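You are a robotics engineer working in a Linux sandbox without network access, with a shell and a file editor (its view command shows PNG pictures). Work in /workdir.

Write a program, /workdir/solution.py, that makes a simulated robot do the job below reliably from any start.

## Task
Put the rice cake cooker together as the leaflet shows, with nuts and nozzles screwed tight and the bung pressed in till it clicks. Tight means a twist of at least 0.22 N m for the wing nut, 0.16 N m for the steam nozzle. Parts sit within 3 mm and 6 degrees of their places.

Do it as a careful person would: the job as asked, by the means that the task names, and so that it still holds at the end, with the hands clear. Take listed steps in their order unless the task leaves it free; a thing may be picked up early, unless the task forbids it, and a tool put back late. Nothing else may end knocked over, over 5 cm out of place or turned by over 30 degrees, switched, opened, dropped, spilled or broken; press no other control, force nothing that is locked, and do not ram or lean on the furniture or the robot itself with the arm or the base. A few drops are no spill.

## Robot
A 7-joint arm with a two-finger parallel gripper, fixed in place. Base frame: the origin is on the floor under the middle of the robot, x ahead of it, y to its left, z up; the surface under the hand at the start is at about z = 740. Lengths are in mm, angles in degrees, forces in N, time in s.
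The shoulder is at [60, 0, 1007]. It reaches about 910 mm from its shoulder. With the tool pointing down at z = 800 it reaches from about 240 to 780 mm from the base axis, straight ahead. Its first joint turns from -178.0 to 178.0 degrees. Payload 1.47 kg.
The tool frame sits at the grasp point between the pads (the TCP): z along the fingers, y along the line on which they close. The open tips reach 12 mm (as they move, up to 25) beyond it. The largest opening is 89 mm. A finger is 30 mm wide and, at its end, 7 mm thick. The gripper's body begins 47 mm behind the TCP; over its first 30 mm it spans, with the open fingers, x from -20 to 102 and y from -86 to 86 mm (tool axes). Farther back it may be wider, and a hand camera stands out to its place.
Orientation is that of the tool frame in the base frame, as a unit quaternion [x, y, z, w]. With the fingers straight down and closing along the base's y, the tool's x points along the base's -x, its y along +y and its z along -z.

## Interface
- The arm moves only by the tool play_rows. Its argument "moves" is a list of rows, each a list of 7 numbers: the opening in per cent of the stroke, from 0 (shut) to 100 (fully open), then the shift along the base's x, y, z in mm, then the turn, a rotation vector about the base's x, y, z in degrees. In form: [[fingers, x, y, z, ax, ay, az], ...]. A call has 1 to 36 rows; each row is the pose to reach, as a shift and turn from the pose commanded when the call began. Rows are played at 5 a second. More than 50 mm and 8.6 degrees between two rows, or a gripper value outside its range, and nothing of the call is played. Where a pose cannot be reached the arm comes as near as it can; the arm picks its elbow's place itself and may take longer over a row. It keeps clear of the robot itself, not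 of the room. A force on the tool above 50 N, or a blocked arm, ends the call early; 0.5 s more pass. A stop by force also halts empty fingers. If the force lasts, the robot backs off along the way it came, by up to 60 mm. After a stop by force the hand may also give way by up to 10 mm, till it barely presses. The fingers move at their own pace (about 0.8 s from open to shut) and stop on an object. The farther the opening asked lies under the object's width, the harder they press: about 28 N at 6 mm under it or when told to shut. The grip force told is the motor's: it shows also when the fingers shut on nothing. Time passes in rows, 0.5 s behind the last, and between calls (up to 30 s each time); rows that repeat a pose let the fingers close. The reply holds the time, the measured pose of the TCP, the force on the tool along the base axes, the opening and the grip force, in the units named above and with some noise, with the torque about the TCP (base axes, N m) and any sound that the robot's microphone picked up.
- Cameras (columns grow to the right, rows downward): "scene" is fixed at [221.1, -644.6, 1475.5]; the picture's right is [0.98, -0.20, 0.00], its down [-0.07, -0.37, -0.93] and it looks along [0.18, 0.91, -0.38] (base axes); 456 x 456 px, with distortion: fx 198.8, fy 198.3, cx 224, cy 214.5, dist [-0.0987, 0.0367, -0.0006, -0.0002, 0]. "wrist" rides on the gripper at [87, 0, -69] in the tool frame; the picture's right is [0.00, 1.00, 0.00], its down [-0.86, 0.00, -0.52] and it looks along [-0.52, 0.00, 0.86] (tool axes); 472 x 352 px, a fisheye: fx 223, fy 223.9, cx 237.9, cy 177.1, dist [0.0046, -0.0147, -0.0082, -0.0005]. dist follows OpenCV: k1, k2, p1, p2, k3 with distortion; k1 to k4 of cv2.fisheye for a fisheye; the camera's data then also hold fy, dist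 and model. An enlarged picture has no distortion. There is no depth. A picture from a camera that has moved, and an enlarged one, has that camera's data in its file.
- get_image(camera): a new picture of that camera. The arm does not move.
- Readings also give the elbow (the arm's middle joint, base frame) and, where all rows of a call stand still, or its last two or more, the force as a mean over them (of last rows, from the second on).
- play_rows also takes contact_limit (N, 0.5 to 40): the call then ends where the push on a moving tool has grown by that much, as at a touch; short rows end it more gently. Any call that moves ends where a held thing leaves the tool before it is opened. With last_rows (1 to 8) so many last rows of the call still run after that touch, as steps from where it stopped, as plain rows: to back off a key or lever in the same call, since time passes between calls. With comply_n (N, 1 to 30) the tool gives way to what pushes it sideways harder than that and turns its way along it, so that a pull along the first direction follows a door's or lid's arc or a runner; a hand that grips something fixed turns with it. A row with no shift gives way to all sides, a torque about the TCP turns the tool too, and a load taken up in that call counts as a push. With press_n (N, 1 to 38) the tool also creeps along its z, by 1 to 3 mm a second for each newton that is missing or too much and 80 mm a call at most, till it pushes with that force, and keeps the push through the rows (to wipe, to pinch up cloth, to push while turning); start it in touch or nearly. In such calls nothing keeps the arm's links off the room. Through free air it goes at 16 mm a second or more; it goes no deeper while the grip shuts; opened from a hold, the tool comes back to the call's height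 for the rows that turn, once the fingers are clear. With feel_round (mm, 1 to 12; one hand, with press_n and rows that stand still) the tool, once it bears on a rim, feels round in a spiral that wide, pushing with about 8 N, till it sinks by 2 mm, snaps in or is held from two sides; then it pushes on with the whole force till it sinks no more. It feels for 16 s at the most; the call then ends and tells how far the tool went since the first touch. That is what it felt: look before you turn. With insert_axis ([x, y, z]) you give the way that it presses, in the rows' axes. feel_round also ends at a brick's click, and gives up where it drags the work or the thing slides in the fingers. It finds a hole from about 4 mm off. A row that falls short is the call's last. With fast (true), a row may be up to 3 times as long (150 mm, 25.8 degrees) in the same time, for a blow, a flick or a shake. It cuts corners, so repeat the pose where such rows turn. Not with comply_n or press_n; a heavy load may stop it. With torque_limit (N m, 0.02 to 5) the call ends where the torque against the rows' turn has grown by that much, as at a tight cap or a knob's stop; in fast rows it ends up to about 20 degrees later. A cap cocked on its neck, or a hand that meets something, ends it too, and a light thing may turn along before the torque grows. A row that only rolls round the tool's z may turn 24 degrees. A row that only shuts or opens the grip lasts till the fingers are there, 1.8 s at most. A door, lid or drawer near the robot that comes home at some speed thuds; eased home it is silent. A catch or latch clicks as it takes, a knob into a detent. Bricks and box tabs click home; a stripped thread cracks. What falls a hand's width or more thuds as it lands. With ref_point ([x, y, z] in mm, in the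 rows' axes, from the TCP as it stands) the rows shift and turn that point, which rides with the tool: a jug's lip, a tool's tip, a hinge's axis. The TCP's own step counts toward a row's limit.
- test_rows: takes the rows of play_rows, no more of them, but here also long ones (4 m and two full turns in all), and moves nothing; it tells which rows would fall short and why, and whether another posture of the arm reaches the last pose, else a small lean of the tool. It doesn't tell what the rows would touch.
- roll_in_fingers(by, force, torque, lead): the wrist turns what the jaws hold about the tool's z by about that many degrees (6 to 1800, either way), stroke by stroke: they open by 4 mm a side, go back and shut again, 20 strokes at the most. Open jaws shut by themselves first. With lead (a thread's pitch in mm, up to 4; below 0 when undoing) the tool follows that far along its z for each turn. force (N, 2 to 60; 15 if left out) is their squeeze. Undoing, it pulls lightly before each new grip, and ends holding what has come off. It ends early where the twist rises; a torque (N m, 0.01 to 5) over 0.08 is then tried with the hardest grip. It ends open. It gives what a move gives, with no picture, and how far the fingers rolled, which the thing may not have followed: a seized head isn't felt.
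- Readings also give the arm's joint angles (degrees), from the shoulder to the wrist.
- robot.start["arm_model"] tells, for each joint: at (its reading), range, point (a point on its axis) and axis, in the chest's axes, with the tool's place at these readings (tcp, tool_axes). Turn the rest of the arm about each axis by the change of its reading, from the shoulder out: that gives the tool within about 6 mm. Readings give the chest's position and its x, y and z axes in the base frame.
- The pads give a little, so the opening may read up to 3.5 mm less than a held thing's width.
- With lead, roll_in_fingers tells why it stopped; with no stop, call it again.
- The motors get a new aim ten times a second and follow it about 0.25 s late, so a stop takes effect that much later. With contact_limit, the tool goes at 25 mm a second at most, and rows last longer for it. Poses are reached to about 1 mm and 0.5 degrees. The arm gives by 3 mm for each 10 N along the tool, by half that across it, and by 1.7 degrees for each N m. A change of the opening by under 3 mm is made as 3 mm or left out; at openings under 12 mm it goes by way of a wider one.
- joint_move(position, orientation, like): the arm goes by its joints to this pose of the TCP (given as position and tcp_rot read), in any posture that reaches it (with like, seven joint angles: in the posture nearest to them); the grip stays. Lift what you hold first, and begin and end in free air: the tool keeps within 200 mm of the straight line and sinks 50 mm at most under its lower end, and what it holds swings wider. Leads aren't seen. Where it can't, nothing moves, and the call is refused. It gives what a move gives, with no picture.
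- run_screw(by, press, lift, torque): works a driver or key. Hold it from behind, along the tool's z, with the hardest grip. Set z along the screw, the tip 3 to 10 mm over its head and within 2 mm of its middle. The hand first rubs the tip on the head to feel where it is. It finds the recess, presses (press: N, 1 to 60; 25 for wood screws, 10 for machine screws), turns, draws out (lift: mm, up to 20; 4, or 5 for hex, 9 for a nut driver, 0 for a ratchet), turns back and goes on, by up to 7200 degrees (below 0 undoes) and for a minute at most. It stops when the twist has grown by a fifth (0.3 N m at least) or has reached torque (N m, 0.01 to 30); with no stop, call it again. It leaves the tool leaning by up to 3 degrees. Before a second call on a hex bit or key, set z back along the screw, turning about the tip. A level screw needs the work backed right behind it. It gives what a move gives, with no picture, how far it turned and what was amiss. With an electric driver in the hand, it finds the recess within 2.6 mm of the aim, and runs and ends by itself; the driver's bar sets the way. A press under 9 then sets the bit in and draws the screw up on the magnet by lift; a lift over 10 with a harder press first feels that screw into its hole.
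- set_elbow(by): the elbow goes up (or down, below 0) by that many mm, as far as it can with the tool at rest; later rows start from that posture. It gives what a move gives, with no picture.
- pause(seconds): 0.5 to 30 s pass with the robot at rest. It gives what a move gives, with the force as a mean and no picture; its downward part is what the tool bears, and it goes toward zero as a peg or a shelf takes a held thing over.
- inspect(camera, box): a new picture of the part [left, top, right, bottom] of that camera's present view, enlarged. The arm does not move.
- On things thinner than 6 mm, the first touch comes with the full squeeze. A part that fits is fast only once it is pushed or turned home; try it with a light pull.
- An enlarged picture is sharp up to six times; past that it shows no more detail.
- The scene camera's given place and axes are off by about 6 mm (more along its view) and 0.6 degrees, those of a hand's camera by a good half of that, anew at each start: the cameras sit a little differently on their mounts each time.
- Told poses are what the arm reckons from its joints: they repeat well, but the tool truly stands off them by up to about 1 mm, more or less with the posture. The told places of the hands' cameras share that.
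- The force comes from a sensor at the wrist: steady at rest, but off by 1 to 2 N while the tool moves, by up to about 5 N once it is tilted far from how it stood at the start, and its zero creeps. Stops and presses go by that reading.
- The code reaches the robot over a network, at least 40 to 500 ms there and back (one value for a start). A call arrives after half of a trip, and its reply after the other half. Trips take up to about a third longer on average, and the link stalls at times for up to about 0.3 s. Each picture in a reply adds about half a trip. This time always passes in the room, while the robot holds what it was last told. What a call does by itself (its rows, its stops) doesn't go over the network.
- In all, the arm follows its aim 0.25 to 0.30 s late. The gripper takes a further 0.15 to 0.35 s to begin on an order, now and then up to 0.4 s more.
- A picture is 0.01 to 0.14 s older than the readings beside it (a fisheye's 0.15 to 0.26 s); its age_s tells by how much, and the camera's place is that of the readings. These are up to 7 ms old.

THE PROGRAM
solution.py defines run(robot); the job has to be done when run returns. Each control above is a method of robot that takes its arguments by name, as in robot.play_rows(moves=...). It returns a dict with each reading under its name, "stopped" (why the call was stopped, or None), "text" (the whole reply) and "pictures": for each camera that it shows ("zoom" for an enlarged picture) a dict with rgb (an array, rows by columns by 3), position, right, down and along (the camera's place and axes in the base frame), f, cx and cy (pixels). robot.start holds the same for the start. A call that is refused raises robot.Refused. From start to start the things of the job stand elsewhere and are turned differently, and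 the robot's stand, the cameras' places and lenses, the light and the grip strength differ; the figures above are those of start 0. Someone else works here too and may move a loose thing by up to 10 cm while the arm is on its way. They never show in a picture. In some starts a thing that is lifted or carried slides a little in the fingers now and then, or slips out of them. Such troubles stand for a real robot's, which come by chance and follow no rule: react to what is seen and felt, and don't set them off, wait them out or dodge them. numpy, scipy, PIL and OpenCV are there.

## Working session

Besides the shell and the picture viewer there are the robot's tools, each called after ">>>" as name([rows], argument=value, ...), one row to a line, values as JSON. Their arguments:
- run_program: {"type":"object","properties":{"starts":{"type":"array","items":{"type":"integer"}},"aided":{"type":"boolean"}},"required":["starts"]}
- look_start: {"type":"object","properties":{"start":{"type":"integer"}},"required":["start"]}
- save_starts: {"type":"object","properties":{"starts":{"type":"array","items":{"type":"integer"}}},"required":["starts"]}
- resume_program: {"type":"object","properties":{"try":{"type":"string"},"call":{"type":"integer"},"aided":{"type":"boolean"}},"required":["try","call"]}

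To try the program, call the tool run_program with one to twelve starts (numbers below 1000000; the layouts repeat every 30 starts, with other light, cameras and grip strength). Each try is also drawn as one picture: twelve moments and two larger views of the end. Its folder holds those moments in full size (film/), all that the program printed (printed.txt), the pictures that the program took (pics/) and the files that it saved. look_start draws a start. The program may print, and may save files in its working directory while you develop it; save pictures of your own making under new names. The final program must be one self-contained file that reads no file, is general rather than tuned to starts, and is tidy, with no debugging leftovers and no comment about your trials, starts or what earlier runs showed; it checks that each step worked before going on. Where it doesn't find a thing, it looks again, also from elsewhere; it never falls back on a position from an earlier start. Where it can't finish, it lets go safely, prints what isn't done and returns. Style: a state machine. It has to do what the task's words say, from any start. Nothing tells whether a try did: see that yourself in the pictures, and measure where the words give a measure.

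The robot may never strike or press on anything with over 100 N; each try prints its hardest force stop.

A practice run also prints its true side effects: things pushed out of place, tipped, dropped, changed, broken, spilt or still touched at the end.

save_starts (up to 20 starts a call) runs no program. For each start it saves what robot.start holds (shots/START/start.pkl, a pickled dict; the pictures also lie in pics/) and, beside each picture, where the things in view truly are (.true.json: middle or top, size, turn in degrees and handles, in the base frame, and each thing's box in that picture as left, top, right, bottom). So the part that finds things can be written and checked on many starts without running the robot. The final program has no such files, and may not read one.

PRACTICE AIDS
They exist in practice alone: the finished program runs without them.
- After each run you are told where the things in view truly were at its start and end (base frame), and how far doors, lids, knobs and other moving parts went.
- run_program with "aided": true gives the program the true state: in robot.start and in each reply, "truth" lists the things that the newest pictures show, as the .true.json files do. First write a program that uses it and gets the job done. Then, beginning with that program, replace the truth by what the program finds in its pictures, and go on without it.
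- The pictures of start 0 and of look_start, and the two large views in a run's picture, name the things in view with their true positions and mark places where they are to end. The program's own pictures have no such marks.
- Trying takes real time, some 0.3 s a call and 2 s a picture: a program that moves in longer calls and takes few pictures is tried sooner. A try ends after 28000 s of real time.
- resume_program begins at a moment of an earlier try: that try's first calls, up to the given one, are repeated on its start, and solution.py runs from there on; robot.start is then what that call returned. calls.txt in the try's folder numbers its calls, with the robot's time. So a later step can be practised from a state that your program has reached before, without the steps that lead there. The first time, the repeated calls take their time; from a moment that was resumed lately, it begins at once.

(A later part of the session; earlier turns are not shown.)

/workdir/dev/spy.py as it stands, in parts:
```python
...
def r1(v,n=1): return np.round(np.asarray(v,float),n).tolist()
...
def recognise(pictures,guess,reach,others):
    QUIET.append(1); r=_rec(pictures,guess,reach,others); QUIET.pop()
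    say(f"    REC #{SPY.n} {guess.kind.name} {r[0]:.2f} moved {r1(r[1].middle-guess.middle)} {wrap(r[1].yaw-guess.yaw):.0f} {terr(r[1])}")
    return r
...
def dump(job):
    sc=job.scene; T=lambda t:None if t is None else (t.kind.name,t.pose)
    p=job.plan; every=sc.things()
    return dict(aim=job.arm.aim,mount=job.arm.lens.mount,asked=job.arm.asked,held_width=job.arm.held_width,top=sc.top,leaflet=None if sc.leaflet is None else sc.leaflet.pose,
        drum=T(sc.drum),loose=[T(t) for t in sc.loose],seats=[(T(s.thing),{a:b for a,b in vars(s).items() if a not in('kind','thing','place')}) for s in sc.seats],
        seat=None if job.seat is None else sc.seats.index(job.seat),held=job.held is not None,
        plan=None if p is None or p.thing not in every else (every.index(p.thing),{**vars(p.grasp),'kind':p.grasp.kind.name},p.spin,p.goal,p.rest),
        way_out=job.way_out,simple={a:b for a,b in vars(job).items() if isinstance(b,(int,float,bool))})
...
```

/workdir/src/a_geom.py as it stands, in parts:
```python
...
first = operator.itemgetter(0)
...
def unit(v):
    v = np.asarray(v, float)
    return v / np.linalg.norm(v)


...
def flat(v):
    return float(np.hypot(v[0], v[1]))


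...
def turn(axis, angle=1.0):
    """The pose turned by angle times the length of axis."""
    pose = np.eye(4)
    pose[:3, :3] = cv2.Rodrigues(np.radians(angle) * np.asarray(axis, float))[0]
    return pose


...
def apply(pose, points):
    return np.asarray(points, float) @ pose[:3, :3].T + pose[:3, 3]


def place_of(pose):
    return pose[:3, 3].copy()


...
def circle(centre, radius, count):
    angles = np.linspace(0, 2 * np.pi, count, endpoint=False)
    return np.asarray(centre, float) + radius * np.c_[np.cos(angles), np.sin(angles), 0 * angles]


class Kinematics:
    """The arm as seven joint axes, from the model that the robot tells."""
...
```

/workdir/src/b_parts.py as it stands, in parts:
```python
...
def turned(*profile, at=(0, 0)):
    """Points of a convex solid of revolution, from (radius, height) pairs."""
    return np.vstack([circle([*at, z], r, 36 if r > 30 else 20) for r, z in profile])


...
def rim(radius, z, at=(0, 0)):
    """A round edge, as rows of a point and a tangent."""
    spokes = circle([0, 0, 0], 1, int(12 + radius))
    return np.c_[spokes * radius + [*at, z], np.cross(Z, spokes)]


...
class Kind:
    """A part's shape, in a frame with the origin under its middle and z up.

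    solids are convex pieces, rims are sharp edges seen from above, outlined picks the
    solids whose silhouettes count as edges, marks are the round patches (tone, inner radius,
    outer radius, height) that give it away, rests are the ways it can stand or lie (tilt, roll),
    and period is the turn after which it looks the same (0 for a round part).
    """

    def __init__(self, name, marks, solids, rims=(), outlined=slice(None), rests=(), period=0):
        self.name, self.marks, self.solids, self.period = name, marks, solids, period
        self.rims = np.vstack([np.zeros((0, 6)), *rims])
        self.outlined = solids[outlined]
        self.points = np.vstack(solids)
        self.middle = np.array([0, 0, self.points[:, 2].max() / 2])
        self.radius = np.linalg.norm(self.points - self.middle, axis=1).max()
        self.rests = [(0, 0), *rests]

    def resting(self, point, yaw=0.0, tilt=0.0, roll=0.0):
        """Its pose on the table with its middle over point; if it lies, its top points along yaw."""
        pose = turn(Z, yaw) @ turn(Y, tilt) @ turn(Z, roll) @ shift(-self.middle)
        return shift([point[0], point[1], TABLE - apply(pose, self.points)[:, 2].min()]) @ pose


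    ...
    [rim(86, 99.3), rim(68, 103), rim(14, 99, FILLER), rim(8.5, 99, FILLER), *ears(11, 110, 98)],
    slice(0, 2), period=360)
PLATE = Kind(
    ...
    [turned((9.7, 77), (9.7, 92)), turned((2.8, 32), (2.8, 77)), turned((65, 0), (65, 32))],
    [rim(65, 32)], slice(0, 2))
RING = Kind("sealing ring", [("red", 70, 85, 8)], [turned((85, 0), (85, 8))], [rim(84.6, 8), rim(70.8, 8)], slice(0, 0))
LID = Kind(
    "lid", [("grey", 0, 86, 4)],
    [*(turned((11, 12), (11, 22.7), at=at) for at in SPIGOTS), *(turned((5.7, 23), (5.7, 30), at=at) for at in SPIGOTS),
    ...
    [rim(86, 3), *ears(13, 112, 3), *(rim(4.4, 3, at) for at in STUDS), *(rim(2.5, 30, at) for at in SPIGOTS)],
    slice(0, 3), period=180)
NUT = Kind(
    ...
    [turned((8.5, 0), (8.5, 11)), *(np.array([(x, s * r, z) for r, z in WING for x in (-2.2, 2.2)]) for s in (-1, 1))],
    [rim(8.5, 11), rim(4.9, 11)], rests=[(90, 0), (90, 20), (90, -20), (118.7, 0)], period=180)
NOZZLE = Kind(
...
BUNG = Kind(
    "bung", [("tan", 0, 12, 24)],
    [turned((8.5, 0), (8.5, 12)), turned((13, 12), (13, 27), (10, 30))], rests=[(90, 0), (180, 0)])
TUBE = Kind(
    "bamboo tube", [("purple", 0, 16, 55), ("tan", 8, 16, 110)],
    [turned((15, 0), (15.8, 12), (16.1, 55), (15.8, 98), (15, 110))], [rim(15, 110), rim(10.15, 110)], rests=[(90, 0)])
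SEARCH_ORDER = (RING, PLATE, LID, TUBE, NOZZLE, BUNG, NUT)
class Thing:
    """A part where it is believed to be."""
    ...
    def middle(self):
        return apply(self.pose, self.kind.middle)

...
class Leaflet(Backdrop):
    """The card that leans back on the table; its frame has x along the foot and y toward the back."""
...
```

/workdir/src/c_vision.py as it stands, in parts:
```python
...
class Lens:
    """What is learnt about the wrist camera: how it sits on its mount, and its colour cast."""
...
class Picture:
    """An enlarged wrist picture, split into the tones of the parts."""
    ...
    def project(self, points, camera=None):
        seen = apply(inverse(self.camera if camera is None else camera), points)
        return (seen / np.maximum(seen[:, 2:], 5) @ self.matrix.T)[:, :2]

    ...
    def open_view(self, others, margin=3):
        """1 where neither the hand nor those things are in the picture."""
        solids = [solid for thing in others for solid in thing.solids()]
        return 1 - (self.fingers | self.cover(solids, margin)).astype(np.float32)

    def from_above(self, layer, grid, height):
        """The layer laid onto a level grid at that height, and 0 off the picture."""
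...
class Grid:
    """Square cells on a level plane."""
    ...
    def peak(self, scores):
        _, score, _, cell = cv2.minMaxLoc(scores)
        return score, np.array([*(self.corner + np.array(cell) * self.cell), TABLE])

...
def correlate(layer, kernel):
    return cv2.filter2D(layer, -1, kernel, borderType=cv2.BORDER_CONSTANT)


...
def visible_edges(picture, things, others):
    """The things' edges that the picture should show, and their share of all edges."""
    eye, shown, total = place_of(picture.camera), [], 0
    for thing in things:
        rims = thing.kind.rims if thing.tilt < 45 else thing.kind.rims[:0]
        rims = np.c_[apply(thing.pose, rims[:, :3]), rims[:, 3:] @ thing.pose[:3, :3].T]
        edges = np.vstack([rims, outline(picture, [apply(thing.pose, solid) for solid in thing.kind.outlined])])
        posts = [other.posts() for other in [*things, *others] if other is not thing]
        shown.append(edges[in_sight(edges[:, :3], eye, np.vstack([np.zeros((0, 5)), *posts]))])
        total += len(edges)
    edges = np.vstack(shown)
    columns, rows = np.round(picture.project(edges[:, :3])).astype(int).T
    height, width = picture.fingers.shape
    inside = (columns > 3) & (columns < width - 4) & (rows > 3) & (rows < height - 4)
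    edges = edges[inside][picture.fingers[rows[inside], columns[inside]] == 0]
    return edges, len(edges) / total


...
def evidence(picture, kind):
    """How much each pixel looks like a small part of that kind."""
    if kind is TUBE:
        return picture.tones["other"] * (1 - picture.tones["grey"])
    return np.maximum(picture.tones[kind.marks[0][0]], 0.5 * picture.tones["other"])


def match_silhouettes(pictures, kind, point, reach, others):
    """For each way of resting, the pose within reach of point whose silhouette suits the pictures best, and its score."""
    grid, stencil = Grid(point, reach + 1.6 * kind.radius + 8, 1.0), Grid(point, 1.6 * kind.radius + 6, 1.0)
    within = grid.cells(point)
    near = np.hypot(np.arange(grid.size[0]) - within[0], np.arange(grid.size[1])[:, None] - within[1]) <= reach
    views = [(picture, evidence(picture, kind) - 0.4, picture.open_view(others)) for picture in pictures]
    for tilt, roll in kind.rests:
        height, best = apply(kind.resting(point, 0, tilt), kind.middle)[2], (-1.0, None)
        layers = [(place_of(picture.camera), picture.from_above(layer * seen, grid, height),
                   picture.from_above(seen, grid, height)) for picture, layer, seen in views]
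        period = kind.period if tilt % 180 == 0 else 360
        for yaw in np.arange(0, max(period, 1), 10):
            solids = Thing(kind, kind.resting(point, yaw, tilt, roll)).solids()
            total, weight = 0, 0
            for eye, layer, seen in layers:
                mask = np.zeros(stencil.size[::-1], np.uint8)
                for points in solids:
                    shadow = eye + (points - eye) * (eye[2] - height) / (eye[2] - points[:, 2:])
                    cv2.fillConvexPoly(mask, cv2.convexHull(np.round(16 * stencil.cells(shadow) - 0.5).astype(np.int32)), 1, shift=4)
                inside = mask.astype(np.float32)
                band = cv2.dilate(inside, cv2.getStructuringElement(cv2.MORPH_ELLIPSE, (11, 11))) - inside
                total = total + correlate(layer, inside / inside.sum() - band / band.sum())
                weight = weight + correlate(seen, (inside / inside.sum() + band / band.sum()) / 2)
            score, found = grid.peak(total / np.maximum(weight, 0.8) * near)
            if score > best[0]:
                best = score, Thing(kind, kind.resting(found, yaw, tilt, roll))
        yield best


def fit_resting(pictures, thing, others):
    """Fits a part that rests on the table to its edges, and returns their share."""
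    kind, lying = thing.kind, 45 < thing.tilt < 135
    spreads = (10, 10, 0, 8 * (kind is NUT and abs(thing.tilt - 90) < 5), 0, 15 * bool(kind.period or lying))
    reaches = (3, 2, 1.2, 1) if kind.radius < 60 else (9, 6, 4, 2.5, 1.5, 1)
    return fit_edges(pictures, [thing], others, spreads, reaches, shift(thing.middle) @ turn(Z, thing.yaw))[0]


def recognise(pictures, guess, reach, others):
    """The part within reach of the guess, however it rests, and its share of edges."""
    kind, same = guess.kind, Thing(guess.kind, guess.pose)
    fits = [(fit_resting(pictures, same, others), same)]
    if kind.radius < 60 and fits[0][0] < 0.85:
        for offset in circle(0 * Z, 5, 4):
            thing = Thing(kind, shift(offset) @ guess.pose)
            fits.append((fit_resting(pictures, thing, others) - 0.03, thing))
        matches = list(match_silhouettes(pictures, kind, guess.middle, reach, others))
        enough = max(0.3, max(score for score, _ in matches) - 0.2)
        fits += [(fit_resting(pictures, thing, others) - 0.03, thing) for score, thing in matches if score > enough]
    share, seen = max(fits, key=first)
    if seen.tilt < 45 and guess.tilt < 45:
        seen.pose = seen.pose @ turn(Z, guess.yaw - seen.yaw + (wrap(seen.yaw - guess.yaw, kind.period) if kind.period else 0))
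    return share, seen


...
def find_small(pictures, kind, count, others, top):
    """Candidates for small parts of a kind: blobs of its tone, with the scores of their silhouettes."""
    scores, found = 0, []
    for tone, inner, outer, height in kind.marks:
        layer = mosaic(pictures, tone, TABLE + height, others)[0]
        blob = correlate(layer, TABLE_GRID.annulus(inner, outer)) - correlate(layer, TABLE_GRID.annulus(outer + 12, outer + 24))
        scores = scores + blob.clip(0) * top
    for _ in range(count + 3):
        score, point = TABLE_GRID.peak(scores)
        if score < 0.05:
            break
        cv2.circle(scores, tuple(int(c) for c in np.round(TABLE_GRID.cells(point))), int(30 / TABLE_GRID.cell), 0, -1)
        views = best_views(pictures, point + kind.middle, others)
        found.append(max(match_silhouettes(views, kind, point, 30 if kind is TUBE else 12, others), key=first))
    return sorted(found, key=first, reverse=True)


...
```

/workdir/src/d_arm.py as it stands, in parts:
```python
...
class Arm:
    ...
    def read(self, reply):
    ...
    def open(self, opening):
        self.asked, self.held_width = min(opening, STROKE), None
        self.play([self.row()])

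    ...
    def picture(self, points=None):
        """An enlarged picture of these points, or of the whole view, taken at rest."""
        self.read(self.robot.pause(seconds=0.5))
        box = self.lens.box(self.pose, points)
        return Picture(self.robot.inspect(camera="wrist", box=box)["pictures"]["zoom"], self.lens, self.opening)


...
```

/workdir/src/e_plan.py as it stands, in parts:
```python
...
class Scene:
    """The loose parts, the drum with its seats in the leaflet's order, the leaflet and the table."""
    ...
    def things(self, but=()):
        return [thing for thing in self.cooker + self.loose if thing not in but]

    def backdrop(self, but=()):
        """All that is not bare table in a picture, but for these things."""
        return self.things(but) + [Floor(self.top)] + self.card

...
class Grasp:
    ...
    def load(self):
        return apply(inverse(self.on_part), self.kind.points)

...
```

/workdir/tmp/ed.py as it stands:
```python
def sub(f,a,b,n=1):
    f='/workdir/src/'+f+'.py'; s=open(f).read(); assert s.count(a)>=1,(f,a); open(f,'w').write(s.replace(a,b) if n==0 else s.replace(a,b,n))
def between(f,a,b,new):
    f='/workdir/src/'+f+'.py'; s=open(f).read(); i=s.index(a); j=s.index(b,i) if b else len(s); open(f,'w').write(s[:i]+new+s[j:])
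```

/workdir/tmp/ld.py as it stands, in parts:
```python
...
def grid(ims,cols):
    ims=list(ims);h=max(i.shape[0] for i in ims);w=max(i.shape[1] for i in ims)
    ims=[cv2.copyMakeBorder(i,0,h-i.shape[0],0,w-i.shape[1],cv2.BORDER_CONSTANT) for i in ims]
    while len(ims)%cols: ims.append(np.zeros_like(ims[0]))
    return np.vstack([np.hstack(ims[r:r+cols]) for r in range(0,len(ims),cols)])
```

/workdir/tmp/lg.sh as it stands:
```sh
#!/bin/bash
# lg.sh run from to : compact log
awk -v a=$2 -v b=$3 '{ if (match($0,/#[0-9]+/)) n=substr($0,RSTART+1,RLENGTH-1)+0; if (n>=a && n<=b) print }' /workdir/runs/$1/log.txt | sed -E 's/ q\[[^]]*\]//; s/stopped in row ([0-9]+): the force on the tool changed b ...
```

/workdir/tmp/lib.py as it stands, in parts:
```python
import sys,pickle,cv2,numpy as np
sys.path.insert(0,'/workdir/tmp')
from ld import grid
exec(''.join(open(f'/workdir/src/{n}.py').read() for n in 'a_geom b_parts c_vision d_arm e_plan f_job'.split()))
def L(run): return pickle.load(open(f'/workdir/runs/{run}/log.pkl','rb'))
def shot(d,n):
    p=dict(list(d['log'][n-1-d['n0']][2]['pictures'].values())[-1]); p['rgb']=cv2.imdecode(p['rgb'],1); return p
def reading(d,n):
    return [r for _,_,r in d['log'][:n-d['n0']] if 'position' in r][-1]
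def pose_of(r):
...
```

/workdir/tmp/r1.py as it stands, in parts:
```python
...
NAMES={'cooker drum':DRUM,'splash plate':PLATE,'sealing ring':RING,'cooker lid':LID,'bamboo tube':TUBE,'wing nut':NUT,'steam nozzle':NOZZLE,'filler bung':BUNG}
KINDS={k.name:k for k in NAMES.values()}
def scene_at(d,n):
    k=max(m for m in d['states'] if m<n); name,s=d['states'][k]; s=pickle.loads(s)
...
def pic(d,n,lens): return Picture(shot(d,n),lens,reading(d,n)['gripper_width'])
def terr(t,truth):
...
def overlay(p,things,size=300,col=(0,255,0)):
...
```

```bash
cd /workdir; grep -n -E "stopped|force on the tool (rose|went|above)|blocked|over 50" runs/036_start8/log.txt | grep -v "as much as was asked" | cut -c1-260 | head; tmp/lg.sh 036_start6 1066 1100 200; cat tmp/u4.py | head -20
```

```text
50:  #61 t97.3 play 2 [0.0, 0.0, 0.0, 0.0, 0.0, 0.0, 0.0]  p[-86.1, 673.1, 765.2] w16.1 F[-0.21, -0.47, 4.27] M0.01 q[101, 58, 2, 62, -2, 60, -1] stopped in row 1: the force on the tool passed its limit at 50 N (the readings are from after the stop) {'stops so
297:  #325 t507.7 play 2 [0.0, -2.2, -1.4, 18.3, -0.2, 0.2, 0.3]  p[152.8, 610.8, 786.3] w0.0 F[-0.7, 1.2, 0.4] M0.13 q[65, 62, 6, 58, 32, 86, -129] stopped in row 2: the held thing left the tool {'stops so far': '1, the hardest at 50 N'}
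 #1066 t1836.9 join p[553.5,584.4,852] w88.8 F[0.8,0,-1.4] M0.01 
 #1067 t1838.8 join p[-46.3,726.3,825.4] w88.8 F[0.3,-0.5,-1.1] M0.0 
 REC #1069 wing nut 0.92 moved [-0.8,1.2,-3.9] -8 err[0.2,0.2,0.3] yaw0.3 tilt 119/118
== #1069 t1838.8 choose seat bamboo tube 
== #1069 t1838.8 pick seat bamboo tube bamboo tube tilt 90 at [288,535,756] r582 lean 12 to [188,447,756]
 #1070 t1845.0 play 1 [47.3,0,0,0,0,0,0] p[-44.4,726.7,827.8] w42.0 F[0.52,-0.75,-1.22] M-0.01 
 #1071 t1846.2 join p[-43.8,726.9,897.8] w42.0 F[0.8,-0.4,-1] M-0.01 
 #1072 t1849.8 join p[248.3,511.7,930.5] w42.0 F[0.4,-0.7,-1.6] M0.0 
 #1073 t1851.0 join p[248.6,512.1,860.2] w42.0 F[0.7,-0.8,-1.6] M0.01 
 REC #1075 bamboo tube 0.95 moved [1,-0.4,0] -2 err[-1,-0.4,1.1] yaw tilt 90/90
 #1076 t1854.1 play 3 [47.3,10.3,6.3,-53.8,0,0,-1.9] p[259.1,518.9,806.9] w42.0 F[0.5,-0.4,-1] M0.0 
 REC #1078 bamboo tube 0.93 moved [-0.5,0.1,0] 0 err[-1.5,-0.3,1.1] yaw tilt 90/90
 #1079 t1856.8 play 1 [47.3,-0.5,0.1,0,0,0,0] p[258.7,518.5,806.8] w42.0 F[0.4,-0.5,-1.3] M-0.01 
 #1080 t1860.8 play 15 [47.3,0,0,-42.2,0,0,0] {cl3} p[258.4,518.8,766.6] w42.4 F[0.3,-1,-0.8] M0.0 TOUCH r15 
 #1081 t1861.8 play 1 [47.3,0,0,1.1,0,0,0] p[258.5,518.8,767.4] w42.0 F[0.4,-0.8,-1.5] M0.0 
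 #1082 t1863.4 play 2 [0,0,0,0,0,0,0] p[258.5,518.8,767.4] w30.8 F[0.41,-0.75,-1.34] M0.0 
 #1083 t1864.8 play 3 [0,0,0,38.8,0,0,0] p[258,518.7,806.3] w30.8 F[0.4,-0.6,-1.7] M0.0 
 #1084 t1866.6 play 4 [0,-10.1,-5.4,53.8,0,0,0] p[246.9,514.4,859.5] w30.8 F[-1.1,1.4,-3.9] M0.22 
== #1084 t1866.6 transfer seat bamboo tube 
 #1085 t1868.0 join p[247.3,513.8,929.5] w30.8 F[0.4,-0.6,-2.1] M-0.01 
 #1086 t1871.6 join p[182.5,427.5,848.2] w30.8 F[0.2,-0.8,-1.7] M-0.04 
 #1087 t1873.0 play 3 [0,0,0,-58,0,0,0] p[182.4,426.9,789.8] w30.8 F[0.2,-1,-2] M-0.04 
 #1088 t1874.9 play 12 [0,0,0,-34,0,0,0] {cl3} p[182.6,426.8,779.8] w30.8 F[0.4,-0.6,-1.9] M-0.05 TOUCH r5 
 #1089 t1876.2 play 1 [51.8,0,0,0,0,0,0] p[182.6,426.8,779.8] w45.6 F[0.27,-0.67,-1.5] M-0.03 
 #1090 t1877.8 play 4 [51.8,0,0,67.8,0,0,0] p[182,427.3,847.6] w45.6 F[0.3,-0.7,-1.5] M-0.03 
== #1090 t1877.8 choose seat bamboo tube 
== #1090 t1877.8 pick seat bamboo tube bamboo tube tilt 90 at [173,394,756] r410 lean 18 to [662,150,740]
 #1091 t1880.5 play 1 [47.3,0,0,0,0,0,0] p[182.1,427.3,847.4] w41.6 F[0.38,-0.6,-1.67] M-0.05 
 #1092 t1881.8 join p[189.1,451.8,859.9] w41.6 F[0.4,-1,-1.7] M-0.06 
 REC #1094 bamboo tube 0.89 moved [0.9,1.2,0] 0 err[0.9,1.3,1.1] yaw tilt 90/90
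 #1095 t1884.9 play 3 [47.3,-4.1,-15,-52.3,0,0,0.4] p[184.8,435.7,807] w41.6 F[0.4,-0.8,-1.7] M-0.05 
 REC #1097 bamboo tube 0.93 moved [0.1,0.1,0] 0 err[1,1.4,1.1] yaw tilt 90/90
 #1098 t1887.5 play 1 [47.3,0,0.1,0,0,0,0.2] p[184.7,435.9,807.4] w41.6 F[0.5,-0.9,-1.6] M-0.05 
 #1099 t1891.5 play 15 [47.3,0,0,-42.2,0,0,0] {cl3} p[185.6,436.2,767.6] w41.6 F[0.2,-1,-1.2] M-0.04 TOUCH r15 
 #1100 t1892.5 play 1 [47.3,0,0,1.1,0,0,0] p[185.9,436.2,768.6] w41.6 F[0.5,-0.9,-1.6] M-0.06 
import pickle,sys
for run in sys.argv[1:]:
    d=pickle.load(open(f'runs/{run}/log.pkl','rb')); last=None
    for n,(nm,kw,r) in enumerate(d['log'],1+d['n0']):
        if nm=='roll_in_fingers': print(run,n,'ROLL',r['position'],r['time'],r['text'][:0],{k:v for k,v in r.items() if k.startswith('stopped') or 'roll' in k or 'twist' in k})
        for u in r.get('truth') or []:
            if u['name']=='cooker drum' and nm=='inspect':
                e=(u['centre'][:2],u['yaw'])
                if last is None or abs(e[1]-last[1])>=1.5 or max(abs(a-b) for a,b in zip(e[0],last[0]))>=2: print(run,n,'drum',e,[v[0] for k,v in sorted(d['states'].items()) if k<n][-3:]); last=e
```

```bash
cd /workdir; tmp/lg.sh 036_start8 48 62 200; tmp/lg.sh 036_start9 76 92 200;
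```

```text
 #48 t80.3 play 12 [0,0,0,-34,0,0,0] {cl3} p[-82.7,670.5,767.5] w40.0 F[-0.3,-0.4,0.9] M0.0 TOUCH r9 
 #49 t81.7 play 1 [61.9,0,0,0,0,0,0] p[-82.7,670.5,767.4] w55.1 F[-0.4,-0.19,0.46] M-0.01 
 #50 t83.4 play 5 [61.9,0,-0.1,79.6,0,0,0] p[-82.2,670.4,846.8] w55.1 F[-0.4,-0.2,0] M-0.01 
== #50 t83.4 choose seat wing nut 
== #50 t83.4 pick seat wing nut wing nut tilt 90 at [-81,665,748] r680 lean 0 to [-81,665,740]
 #51 t84.8 play 1 [57.9,0,0,0,0,0,0] p[-82.5,670.5,847.2] w51.2 F[-0.38,-0.13,0.27] M-0.01 
 #52 t86.1 join p[-83.4,674.2,842.9] w51.2 F[-0.2,0.2,0] M0.0 
 REC #54 wing nut 0.95 moved [-2.8,-0.1,0] 1 err[-0.2,1.1,0.5] yaw0.6 tilt 90/90
 #55 t89.0 play 3 [57.9,-2.9,-0.1,-54.6,0,0,0.6] p[-85.8,673.3,787.9] w51.2 F[-0.3,0,0] M0.0 
 REC #57 wing nut 0.84 moved [0,0.3,0] 1 err[-0.2,1.3,0.5] yaw2.1 tilt 90/90
 #58 t92.0 play 1 [57.9,-0.3,0.2,0.2,0,0,1.5] p[-87.1,674,788.3] w51.2 F[-0.2,0.1,0] M0.0 
 #59 t94.8 play 10 [57.9,0,0,-27.6,0,0,0] {cl3} p[-86.2,673.6,762.8] w51.5 F[-0.2,0.1,0.7] M0.0 TOUCH r10 
 #60 t95.6 play 1 [57.9,0,0,2,0,0,0] p[-87.1,673.7,764.8] w51.2 F[-0.3,0,0.1] M0.0 
 #61 t97.3 play 2 [0,0,0,0,0,0,0] p[-86.1,673.1,765.2] w16.1 F[-0.21,-0.47,4.27] M0.01 stopped in row 1: the force on the tool passed its limit at 50 N (the readings are from after the stop) {'stops s
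!! TROUBLE pick the fingers closed to 16 mm
== #61 t97.3 recover seat wing nut 
 #62 t98.7 play 1 [57.9,0,0,0,0,0,0] p[-86.4,672.9,765] w51.5 F[-0.05,0.16,0.45] M0.01 {'stops so far': '1,the hardest at 50 N'}
 #76 t134.8 join p[708.5,71,847.1] w34.0 F[0.2,0.2,-0.4] M0.03 
 #77 t136.3 play 3 [0,0,0,-58,0,0,0] p[707.6,71.8,788.9] w34.0 F[0,0.2,-0.7] M0.03 
 #78 t139.1 play 12 [0,0,0,-34,0,0,0] {cl3} p[708.1,71.6,768.5] w34.0 F[0,0.1,0.5] M0.03 TOUCH r10 
 #79 t140.4 play 1 [56.3,0,0,0,0,0,0] p[708.1,71.6,768.4] w50.4 F[0.21,0.23,0.1] M0.03 
 #80 t142.2 play 5 [56.3,0,0,78.9,0,0,0] p[708.1,71.6,846.7] w50.4 F[0.4,0.1,-0.2] M0.03 
== #80 t142.2 choose seat wing nut 
== #80 t142.2 pick seat wing nut wing nut tilt 90 at [706,68,748] r650 lean 12 to [706,68,740]
 #81 t143.1 play 1 [57.9,0,0,0,0,0,0] p[708.2,71.5,846.9] w50.4 F[0.26,-0.03,0.09] M0.02 
 #82 t146.6 join p[694.4,77.2,843.4] w50.4 F[-0.2,-0.1,0] M0.01 
 REC #84 wing nut 0.95 moved [-2.9,-1.4,0] -7 err[-0.5,-0.5,0.5] yaw1.0 tilt 91/90
 #85 t150.2 play 3 [57.9,6.7,-7.7,-53.5,0,0,-6.6] p[700.7,69,791.1] w50.4 F[0,0.2,0.4] M0.0 
 REC #87 wing nut 0.96 moved [-0.2,0,0] 1 err[-0.7,-0.4,0.5] yaw1.8 tilt 91/90
 #88 t152.7 play 1 [57.9,-0.3,0,0.2,0,0,0.8] p[700.2,68.8,790.8] w50.4 F[0,0.3,0.4] M0.0 
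 #89 t155.6 play 10 [57.9,0,0,-27.5,0,0,0] {cl3} p[700.2,69.2,766.2] w50.4 F[0,0.4,0.9] M0.01 TOUCH r10 
 #90 t156.5 play 1 [57.9,0,0,2,0,0,0] p[700.2,68.9,768.3] w50.4 F[0.2,0.4,0.1] M-0.01 
 #91 t158.8 play 2 [0,0,0,0,0,0,0] p[702.1,70.2,774.3] w26.4 F[-0.58,0.59,5.47] M-0.02 
!! TROUBLE pick the fingers closed to 26 mm
== #91 t158.8 recover seat wing nut 
 #92 t160.5 play 1 [57.9,0,0,0,0,0,0] p[701.8,70.1,774.2] w52.0 F[0.09,0.24,0.31] M0.0 
```

```bash
cd /workdir; cat > tmp/w1.py <<'P'
# dataset of close looks at small parts: picture + guess + backdrop + truth
__name__='x'; exec(open('/workdir/tmp/r1.py').read())
out=[]
for run in '035_start0 035_start1 035_start5 035_start3 036_start2 036_start6 036_start7 036_start8 036_start9'.split():
    d=L(run)
    for n,(nm,kw,r) in enumerate(d['log'],1+d['n0']):
        if nm!='inspect': continue
        name,s,sc,lens=scene_at(d,n)
        if name!='pick' or not s['plan']: continue
        t=sc.things()[s['plan'][0]]
        if t.kind.radius>60: continue
        U=[u for u in r['truth'] if NAMES.get(u['name']) is t.kind and flat(np.array(u['centre'])-t.middle)<20]
        out.append(dict(run=run,n=n,shot=list(r['pictures'].values())[-1],opening=reading(d,n)['gripper_width'],state=s,truth=U[0] if U else None,start={k:v for k,v in d['start'].items() if k!='truth'} if not out or out[-1]['run']!=run else None))
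pickle.dump(out,open('data/close.pkl','wb'))
import collections
print(collections.Counter((o['truth']['name'],round(o['truth']['tilt']/5)*5) if o['truth'] else None for o in out))
P
python3 tmp/w1.py; ls -la data/close.pkl
```

```text
Counter({('steam nozzle', 100): 88, ('wing nut', 90): 75, ('wing nut', 0): 67, ('steam nozzle', 0): 51, ('bamboo tube', 0): 35, ('wing nut', 120): 31, None: 27, ('filler bung', 65): 25, ('filler bung', 0): 20, ('bamboo tube', 90): 17, ('filler bung', 90): 12, ('filler bung', 180): 2})
-rw-r--r-- 1 agent agent 300843806 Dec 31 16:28 data/close.pkl
```

```bash
cd /workdir; cat > tmp/w2.py <<'P'
__name__='x'; exec(open('/workdir/tmp/r1.py').read())
import tmp.ed if False else None
P
cat > tmp/w2.py <<'P'
__name__='x'; exec(open('/workdir/tmp/r1.py').read())
B=Kind("bung", [("tan", 0, 12, 24)],[turned((7.2, 0), (8.5,4), (8.5, 12)), turned((13, 12), (13, 26), (10.2, 30))],[rim(10.2,30)])
ims=[]
for run,ns in (('036_start2',[313,316,550,579,605]),('036_start6',[753,774,840]),('036_start7',[811,892]),('036_start8',[653,657])):
    d=L(run)
    for n in ns:
        name,s,sc,lens=scene_at(d,n); p=pic(d,n,lens); u=[u for u in d['log'][n-1][2]['truth'] if 'bung' in u['name']][0]
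        best=(-1,None)
        for yaw in range(0,360,30) if 10<u['tilt']<170 else [0]:
            t=Thing(B,B.resting(np.array(u['centre']),yaw,u['tilt'])); sh=fit_resting([p],t,[])
            best=max(best,(sh,t),key=first)
        t=best[1]; print(run,n,'%.2f'%best[0],np.round(t.middle-u['centre'],1),u['tilt'],u['size'])
        im=p.rgb[...,::-1].copy(); e,_=visible_edges(p,[t],[]); c=np.int32(p.project(t.middle[None])[0])
        k=2; im=cv2.resize(im,None,fx=k,fy=k,interpolation=cv2.INTER_CUBIC)
        for q in p.project(e[:,:3]): cv2.circle(im,tuple(np.int32(np.round((q+0.5)*k-0.5))),2,(0,255,0),-1)
        h=int(k*24*p.matrix[0,0]/np.linalg.norm(t.middle-place_of(p.camera))); c*=k
        ims.append(cv2.resize(im[max(0,c[1]-h):c[1]+h,max(0,c[0]-h):c[0]+h],(320,320),interpolation=cv2.INTER_AREA))
cv2.imwrite('/workdir/tmp/a.png',grid(ims,4))
P
python3 tmp/w2.py
```

```text
036_start2 313 0.97 [ 0.4 -0.1  0. ] 0 [26.0, 26.0, 30.0]
036_start2 316 0.96 [ 0.2 -0.3  0. ] 0 [26.0, 26.0, 30.0]
036_start2 550 1.00 [-0.2  0.6  0. ] 90 [26.0, 26.0, 30.0]
036_start2 579 0.93 [ 1.  -0.2  0. ] 90 [26.0, 26.0, 30.0]
036_start2 605 0.98 [0.7 0.1 0. ] 90 [26.0, 26.0, 30.0]
036_start6 753 0.97 [-0.6 -0.3  0. ] 180 [26.0, 26.0, 30.0]
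036_start6 774 0.98 [-0.7 -0.4  0. ] 64 [26.0, 26.0, 30.0]
036_start6 840 0.98 [-1.3 -0.3  0. ] 64 [26.0, 26.0, 30.0]
036_start7 811 1.00 [-0.1  1.5  0. ] 64 [26.0, 26.0, 30.0]
036_start7 892 1.00 [0.2 1.4 0. ] 64 [26.0, 26.0, 30.0]
036_start8 653 1.00 [0.4 0.  0. ] 64 [26.0, 26.0, 30.0]
036_start8 657 1.00 [-0.5 -0.1  0. ] 64 [26.0, 26.0, 30.0]
```

View /workdir/tmp/a.png

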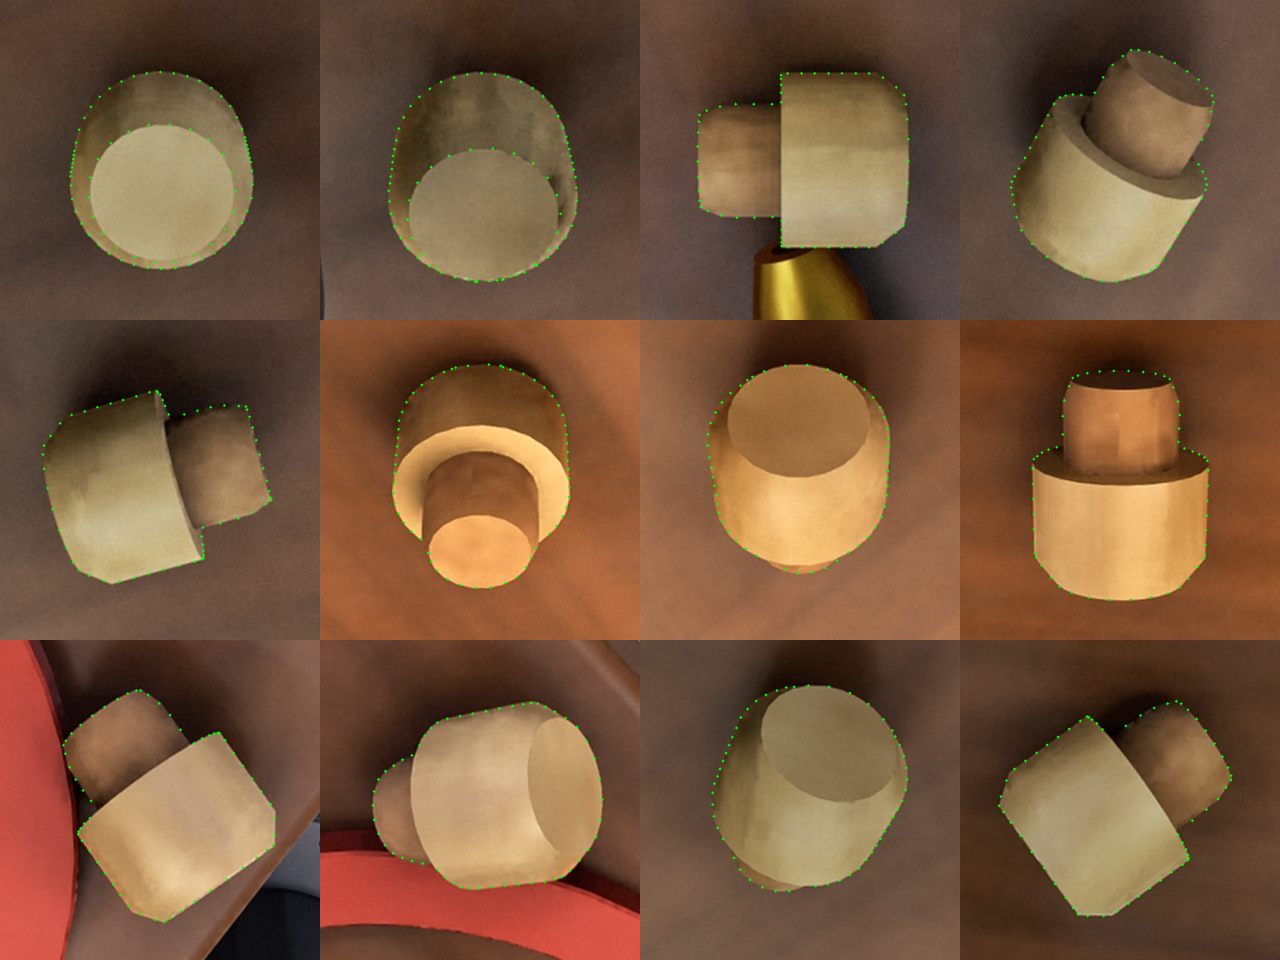

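```bash
cd /workdir; cp -r src /tmp/src_before_037; cat > tmp/e1.py <<'P'
exec(open('/workdir/tmp/ed.py').read())
sub('b_parts','''    solids are convex pieces, rims are sharp edges seen from above, outlined picks the
    solids whose silhouettes count as edges, marks are the round patches (tone, inner radius,
    outer radius, height) that give it away, rests are the ways it can stand or lie (tilt, roll),
    and period is the turn after which it looks the same (0 for a round part).
    """

    def __init__(self, name, marks, solids, rims=(), outlined=slice(None), rests=(), period=0):
        self.name, self.marks, self.solids, self.period = name, marks, solids, period
''','''    solids are convex pieces, rims are sharp edges seen from above, outlined picks the
    solids whose silhouettes count as edges, toned those that stand out from the table,
    marks are the round patches (tone, inner radius, outer radius, height) that give it away,
    rests are the other ways it can lie (tilt, roll), and period is the turn after which it
    looks the same (0 for a round part).
    """

    def __init__(self, name, marks, solids, rims=(), outlined=slice(None), toned=slice(None), rests=(), period=0):
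        self.name, self.marks, self.solids, self.toned, self.period = name, marks, solids, toned, period
''')
sub('b_parts','(118.7, 0)], period','(118.7, 0), (180, 0)], period')
sub('b_parts','[turned((8.5, 0), (8.5, 12)), turned((13, 12), (13, 27), (10, 30))], rests=[(90, 0), (180, 0)])',
 '[turned((7.4, 0), (8.5, 4), (8.5, 12)), turned((13, 12), (13, 26), (10.2, 30))],\n    [rim(10.2, 30)], toned=slice(1, 2), rests=[(64, 0), (90, 0), (180, 0)])')
sub('c_vision','rims = thing.kind.rims if thing.tilt < 45 else thing.kind.rims[:0]','rims = thing.kind.rims if unit(eye - thing.middle) @ thing.pose[:3, 2] > 0.25 else thing.kind.rims[:0]')
between('c_vision','def match_silhouettes','def fit_resting','''def match_silhouettes(pictures, kind, point, reach, others):
    """Poses within reach of point whose silhouettes suit the pictures, with their scores, the best first.

    There is one for each way of resting and each sixth of a turn.
    """
    grid, stencil = Grid(point, reach + 1.6 * kind.radius + 8, 1.0), Grid(point, 1.6 * kind.radius + 6, 1.0)
    within = grid.cells(point)
    near = np.hypot(np.arange(grid.size[0]) - within[0], np.arange(grid.size[1])[:, None] - within[1]) <= reach
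    views, best = [(picture, evidence(picture, kind) - 0.4, picture.open_view(others)) for picture in pictures], {}

    def shadow(solids, eye, height):
        mask = np.zeros(stencil.size[::-1], np.uint8)
        for points in solids:
            cells = stencil.cells(eye + (points - eye) * (eye[2] - height) / (eye[2] - points[:, 2:]))
            cv2.fillConvexPoly(mask, cv2.convexHull(np.round(16 * cells - 0.5).astype(np.int32)), 1, shift=4)
        return mask.astype(np.float32)

    for tilt, roll in kind.rests:
        height = apply(kind.resting(point, 0, tilt), kind.middle)[2]
        layers = [(place_of(picture.camera), picture.from_above(layer * seen, grid, height),
                   picture.from_above(seen, grid, height)) for picture, layer, seen in views]
        for yaw in range(0, max(kind.period, 1) if tilt % 180 == 0 else 360, 10):
            solids = Thing(kind, kind.resting(point, yaw, tilt, roll)).solids()
            total, weight = 0, 0
            for eye, layer, seen in layers:
                inside, whole = shadow(solids[kind.toned], eye, height), shadow(solids, eye, height)
                band = cv2.dilate(inside, cv2.getStructuringElement(cv2.MORPH_ELLIPSE, (11, 11))) * (1 - whole)
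                total = total + correlate(layer, inside / inside.sum() - band / band.sum())
                weight = weight + correlate(seen, (inside / inside.sum() + band / band.sum()) / 2)
            score, found = grid.peak(total / np.maximum(weight, 0.8) * near)
            if score >= best.get((tilt, roll, yaw // 60), [-1])[0]:
                best[tilt, roll, yaw // 60] = score, Thing(kind, kind.resting(found, yaw, tilt, roll))
    return sorted(best.values(), key=first, reverse=True)


''')
sub('c_vision','''        matches = list(match_silhouettes(pictures, kind, guess.middle, reach, others))
        enough = max(0.3, max(score for score, _ in matches) - 0.2)
        fits += [(fit_resting(pictures, thing, others) - 0.03, thing) for score, thing in matches if score > enough]
''','''        matches = match_silhouettes(pictures, kind, guess.middle, reach, others)
        enough = max(0.3, matches[0][0] - 0.2)
        fits += [(fit_resting(pictures, thing, others) - 0.03, thing) for score, thing in matches[:14] if score > enough]
''')
sub('c_vision','found.append(max(match_silhouettes(views, kind, point, 30 if kind is TUBE else 12, others), key=first))','found.append(match_silhouettes(views, kind, point, 30 if kind is TUBE else 12, others)[0])')
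P
python3 tmp/e1.py
cat > tmp/w3.py <<'P'
# recognition on the close-look dataset; argv: kind words
__name__='x'; exec(open('/workdir/tmp/r1.py').read())
ims=[]; T=lambda t:None if t is None else Thing(KINDS[t[0]],t[1]); n=bad=0; times=[]
for o in pickle.load(open('data/close.pkl','rb')):
    if o['start']: K=Kinematics(o['start']); lens=Lens(o['start'])
    s=o['state']; sc=Scene(K); sc.top=s['top']; sc.leaflet=None if s['leaflet'] is None else Leaflet(s['leaflet']); sc.drum=T(s['drum']); sc.loose=[T(t) for t in s['loose']]
    for q,(t,v) in zip(sc.seats,s['seats']): q.thing=T(t); vars(q).update(v)
    t=sc.things()[s['plan'][0]]
    if t.kind.name.split()[-1] not in sys.argv[1:]: continue
    lens.mount=s['mount']; sh=dict(o['shot']); sh['rgb']=cv2.imdecode(sh['rgb'],1); p=Picture(sh,lens,o['opening'])
    t0=time.time(); share,seen=recognise([p],t,16,sc.backdrop([t])); times.append(time.time()-t0); u=o['truth']; n+=1
    ok=(share<0.55) if u is None else (share>0.55 and abs(seen.tilt-u['tilt'])<9 and flat(seen.middle-u['centre'])<2.6)
    if not ok or share<0.7 and u:
        bad+=not ok; print('ok ' if ok else 'BAD',o['run'][4:],o['n'],t.kind.name[-4:],'%.2f'%share,terr(seen,[u] if u else [])); ims.append(overlay(p,[seen],220))
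print(n,'bad',bad,'time %.1f max %.1f'%(np.mean(times),max(times)))
if ims: cv2.imwrite('/workdir/tmp/%s.png'%('a' if 'bung' in sys.argv else 'b'),grid(ims[:24],6))
P
python3 tmp/w3.py bung nozzle > tmp/o1.txt 2>&1 & python3 tmp/w3.py nut tube > tmp/o2.txt 2>&1; wait; cat tmp/o1.txt tmp/o2.txt
```

```text
BAD start2 582 bung 0.67 err[-3.1  4.2  0.2] yaw -76 tilt 64/90 roll 0/[738.0, 768.0]
BAD start6 786 bung 0.88 err[ 5.4 -0.7  0. ] yaw 58 tilt 90/64 roll 0/[730.0, 776.0]
BAD start6 818 bung 0.90 err[ 5.5 -0.6  0. ] yaw 58 tilt 90/64 roll 0/[730.0, 776.0]
BAD start7 892 bung 0.42 err[-3.4  4.   2. ] yaw -76 tilt 0/64 roll 0/[731.0, 775.0]
BAD start7 895 bung 0.46 err[-3.6  3.9  2. ] yaw -76 tilt 0/64 roll 0/[731.0, 775.0]
BAD start7 960 bung 0.44 err[3.6 4.9 0.2] yaw 179 tilt 64/90 roll 0/[738.0, 768.0]
BAD start7 1022 bung 0.50 err[3.2 4.2 0.2] yaw 175 tilt 64/90 roll 0/[738.0, 768.0]
BAD start8 549 zzle 1.00 no truth
BAD start8 552 zzle 1.00 no truth
BAD start8 567 zzle 0.96 no truth
BAD start8 570 zzle 0.96 no truth
BAD start8 588 zzle 0.95 no truth
BAD start8 592 zzle 0.97 no truth
BAD start8 595 zzle 0.95 no truth
BAD start8 635 bung 0.98 no truth
BAD start8 638 bung 0.98 no truth
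209 bad 16 time 0.2 max 1.1
ok  start1 288  nut 0.64 err[-0.1  0.6  0.8] yaw -1 tilt 90/90 roll 24/[734.0, 762.0]
BAD start3 167  nut 0.88 err[ 1.  -1.5  3.2] yaw -1 tilt 180/90 roll 0/[740.0, 757.0]
BAD start2 799 tube 0.91 no truth
BAD start2 802 tube 0.95 no truth
BAD start6 38  nut 0.82 err[-1.2 -2.6  3.2] yaw -2 tilt 180/90 roll 0/[740.0, 757.0]
ok  start6 920  nut 0.69 err[-0.1  0.1  0.2] yaw -2 tilt 0/0 roll 0/[740.0, 763.0]
ok  start6 990 tube 0.67 err[0.1 0.7 1.1] yaw -90 tilt 90/90 roll 0/[735.0, 774.0]
BAD start6 993 tube 0.62 err[5.2 3.9 1.1] yaw 90 tilt 90/90 roll 0/[735.0, 774.0]
BAD start6 1116 tube 0.92 no truth
BAD start6 1119 tube 0.94 no truth
BAD start7 1218 tube 0.91 no truth
BAD start7 1221 tube 0.86 no truth
ok  start8 368  nut 0.69 err[0.6 0.3 0.2] yaw -1 tilt 0/0 roll 0/[740.0, 763.0]
BAD start8 444 tube 0.94 no truth
BAD start8 447 tube 0.92 no truth
BAD start8 478  nut 0.83 no truth
BAD start8 481  nut 0.83 no truth
BAD start8 501  nut 0.87 no truth
BAD start8 505  nut 0.87 no truth
BAD start8 508  nut 0.79 no truth
241 bad 16 time 0.6 max 1.5
```

```bash
cd /workdir; cat > tmp/e2.py <<'P'
exec(open('/workdir/tmp/ed.py').read())
sub('b_parts','''    solids are convex pieces, rims are sharp edges seen from above, outlined picks the
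''','''    solids are convex pieces, rims and soles are sharp edges seen from above and below, outlined picks the
''')
sub('b_parts','rims=(), outlined','rims=(), soles=(), outlined')
sub('b_parts','self.rims = np.vstack([np.zeros((0, 6)), *rims])','self.rims, self.soles = (np.vstack([np.zeros((0, 6)), *edges]) for edges in (rims, soles))')
sub('b_parts','    slice(0, 2), period=360)','    outlined=slice(0, 2), period=360)')
sub('b_parts','[rim(65, 32)], slice(0, 2))','[rim(65, 32)], outlined=slice(0, 2))')
sub('b_parts','RING = Kind("sealing ring", [("red", 70, 85, 8)], [turned((85, 0), (85, 8))], [rim(84.6, 8), rim(70.8, 8)], slice(0, 0))','RING = Kind(\n    "sealing ring", [("red", 70, 85, 8)],\n    [turned((85, 0), (85, 8))], [rim(84.6, 8), rim(70.8, 8)], outlined=slice(0, 0))')
sub('b_parts','    slice(0, 3), period=180)','    outlined=slice(0, 3), period=180)')
sub('b_parts','[rim(8.5, 11), rim(4.9, 11)], rests','[rim(8.5, 11), rim(4.9, 11)], [rim(8.5, 0), rim(4.9, 0)],\n    rests')
sub('b_parts','[rim(10.2, 30)], toned','[rim(10.2, 30)], [rim(7.4, 0)], toned')
sub('b_parts','[rim(15, 110), rim(10.15, 110)], rests','\n    [rim(15, 110), rim(10.15, 110)], [rim(15, 0), rim(10.15, 0)], rests')
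sub('b_parts',', \n',',\n')
sub('c_vision','''        rims = thing.kind.rims if unit(eye - thing.middle) @ thing.pose[:3, 2] > 0.25 else thing.kind.rims[:0]
''','''        facing = unit(eye - thing.middle) @ thing.pose[:3, 2]
        rims = thing.kind.rims if facing > 0.25 else thing.kind.soles if facing < -0.25 else np.zeros((0, 6))
''')
sub('c_vision','fits[0][0] < 0.85','fits[0][0] < 0.93')
P
python3 tmp/e2.py
sed -i 's/ok=(share<0.55) if u is None else/ok=(share<0.55 or share>0.75) if u is None else/' tmp/w3.py
sed -i 's/^    if not ok or share<0.7 and u:/    if not ok and u: print([(round(a,2),int(b.tilt),int(b.yaw)) for a,b in match_silhouettes([p],t.kind,t.middle,16,sc.backdrop([t]))[:6]])\n&/' tmp/w3.py
python3 tmp/w3.py bung nozzle > tmp/o1.txt 2>&1 & python3 tmp/w3.py nut tube > tmp/o2.txt 2>&1; wait; cat tmp/o1.txt tmp/o2.txt
```

```text
[(0.58, 64, -150), (0.57, 64, -250), (0.57, 90, 80), (0.56, 64, -240), (0.54, 90, -100), (0.53, 90, 50)]
BAD start2 582 bung 0.67 err[-3.1  4.2  0.2] yaw -76 tilt 64/90 roll 0/[738.0, 768.0]
[(0.3, 90, -160), (0.3, 64, -240), (0.29, 90, -210), (0.29, 64, -250), (0.28, 64, -140), (0.28, 90, -250)]
BAD start7 892 bung 0.42 err[-3.4  4.   2. ] yaw -76 tilt 0/64 roll 0/[731.0, 775.0]
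[(0.29, 90, -230), (0.29, 64, -240), (0.28, 90, -150), (0.28, 64, -250), (0.27, 90, -250), (0.26, 64, -140)]
BAD start7 895 bung 0.46 err[-3.6  3.9  2. ] yaw -76 tilt 0/64 roll 0/[731.0, 775.0]
[(0.7, 90, -90), (0.6, 64, -190), (0.6, 90, -59), (0.6, 90, 80), (0.59, 90, 0), (0.58, 64, -180)]
BAD start7 960 bung 0.44 err[3.6 4.9 0.2] yaw 179 tilt 64/90 roll 0/[738.0, 768.0]
[(0.72, 90, -90), (0.62, 90, -59), (0.61, 90, 80), (0.61, 64, -190), (0.6, 90, 0), (0.6, 64, -180)]
BAD start7 1022 bung 0.50 err[3.2 4.2 0.2] yaw 175 tilt 64/90 roll 0/[738.0, 768.0]
209 bad 5 time 0.3 max 1.0
<string>:665: RuntimeWarning: invalid value encountered in divide
<string>:666: RuntimeWarning: invalid value encountered in divide
ok  start6 920  nut 0.69 err[-0.1  0.1  0.2] yaw -2 tilt 0/0 roll 0/[740.0, 763.0]
ok  start6 990 tube 0.67 err[0.1 0.7 1.1] yaw -90 tilt 90/90 roll 0/[735.0, 774.0]
[(0.71, 90, 30), (0.71, 90, -150), (0.22, 90, 59), (0.22, 90, -120), (0.22, 90, -190), (0.22, 90, -10)]
BAD start6 993 tube 0.61 err[4.2 0.  1.1] yaw -91 tilt 90/90 roll 0/[735.0, 774.0]
ok  start8 368  nut 0.69 err[0.6 0.3 0.2] yaw -1 tilt 0/0 roll 0/[740.0, 763.0]
241 bad 1 time 0.8 max 1.4
```

```bash
cd /workdir; cat > tmp/w4.py <<'P'
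__name__='x'; exec(open('/workdir/tmp/r1.py').read())
ims=[]
for run,n in (('036_start2',582),('036_start7',892),('036_start7',960)):
    d=L(run); name,s,sc,lens=scene_at(d,n); p=pic(d,n,lens); t=sc.things()[s['plan'][0]]; u=[u for u in d['log'][n-1][2]['truth'] if 'bung' in u['name']][0]
    o=sc.backdrop([t]); M=match_silhouettes([p],BUNG,t.middle,16,o)
    best=(-1,None)
    for yaw in range(0,360,30):
        b=Thing(BUNG,BUNG.resting(np.array(u['centre']),yaw,u['tilt'])); best=max(best,(fit_resting([p],b,o),b),key=first)
    print(n,'true',round(best[0],2),int(best[1].yaw),best[1].middle.round(),'guess',t.middle.round())
    print([(round(a,2),int(b.tilt),int(b.yaw),(b.middle-best[1].middle)[:2].round().tolist(),round(fit_resting([p],Thing(BUNG,b.pose),o),2)) for a,b in M])
    g=lambda a:cv2.resize(cv2.cvtColor((a*255).astype(np.uint8),cv2.COLOR_GRAY2BGR),(300,300))
    ims+=[overlay(p,[M[0][1]]),g(evidence(p,BUNG)),g(p.open_view(o))]
cv2.imwrite('/workdir/tmp/a.png',grid(ims,3))
P
python3 tmp/w4.py
```

```text
582 true 1.0 -227 [661. 287. 753.] guess [656. 290. 755.]
[(0.58, 64, -150, [1.0, 6.0], 0.45), (0.57, 64, -250, [-4.0, 1.0], 0.55), (0.57, 90, 80, [-8.0, 2.0], 0.22), (0.56, 64, -240, [-0.0, 2.0], 0.62), (0.54, 90, -100, [-6.0, 11.0], 0.3), (0.53, 90, 50, [-10.0, 3.0], 0.53), (0.52, 64, -120, [-4.0, 8.0], 0.27), (0.51, 90, -180, [2.0, 4.0], 0.68), (0.51, 90, -190, [2.0, 4.0], 0.68), (0.51, 90, -59, [-9.0, 9.0], 0.7), (0.49, 180, 0, [-8.0, 6.0], 0.35), (0.48, 64, -30, [-4.0, 5.0], 0.7), (0.48, 0, 0, [5.0, 2.0], 0.41), (0.48, 64, 0, [-9.0, 4.0], 0.4)]
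892 true 0.95 -241 [ -32. -451.  753.] guess [ -35. -447.  755.]
[(0.3, 90, -160, [-2.0, 7.0], 0.0), (0.3, 64, -240, [-5.0, 2.0], 0.29), (0.29, 90, -210, [-4.0, 2.0], 0.0), (0.29, 64, -250, [-5.0, 2.0], 0.95), (0.28, 64, -140, [-5.0, 7.0], 0.72), (0.28, 90, -250, [-5.0, 4.0], 0.0), (0.27, 64, -120, [-5.0, 7.0], 0.0), (0.26, 90, -120, [-6.0, 6.0], 0.0), (0.23, 0, 0, [-8.0, 6.0], 0.0), (0.23, 180, 0, [-5.0, 7.0], 0.0), (0.23, 90, 50, [-9.0, 3.0], 0.0), (0.22, 90, -59, [-7.0, 6.0], 0.0), (0.21, 64, -59, [-9.0, 6.0], 0.45), (0.2, 64, 50, [-10.0, 3.0], 0.0)]
960 true 0.97 -264 [ -33. -447.  753.] guess [ -35. -440.  755.]
[(0.7, 90, -90, [-6.0, 13.0], 0.35), (0.6, 64, -190, [4.0, 3.0], 0.39), (0.6, 90, -59, [-8.0, 12.0], 0.29), (0.6, 90, 80, [-6.0, 2.0], 0.37), (0.59, 90, 0, [-11.0, 9.0], 0.26), (0.58, 64, -180, [4.0, 3.0], 0.47), (0.55, 64, -80, [-6.0, 13.0], 0.27), (0.54, 180, 0, [-7.0, 9.0], 0.25), (0.54, 64, -250, [-3.0, 4.0], 0.34), (0.53, 64, -50, [-8.0, 13.0], 0.27), (0.53, 90, -130, [-3.0, 12.0], 0.21), (0.52, 90, -240, [-3.0, 4.0], 0.29), (0.52, 64, 10, [-9.0, 9.0], 0.26), (0.49, 0, 0, [-4.0, 9.0], 0.18)]
```

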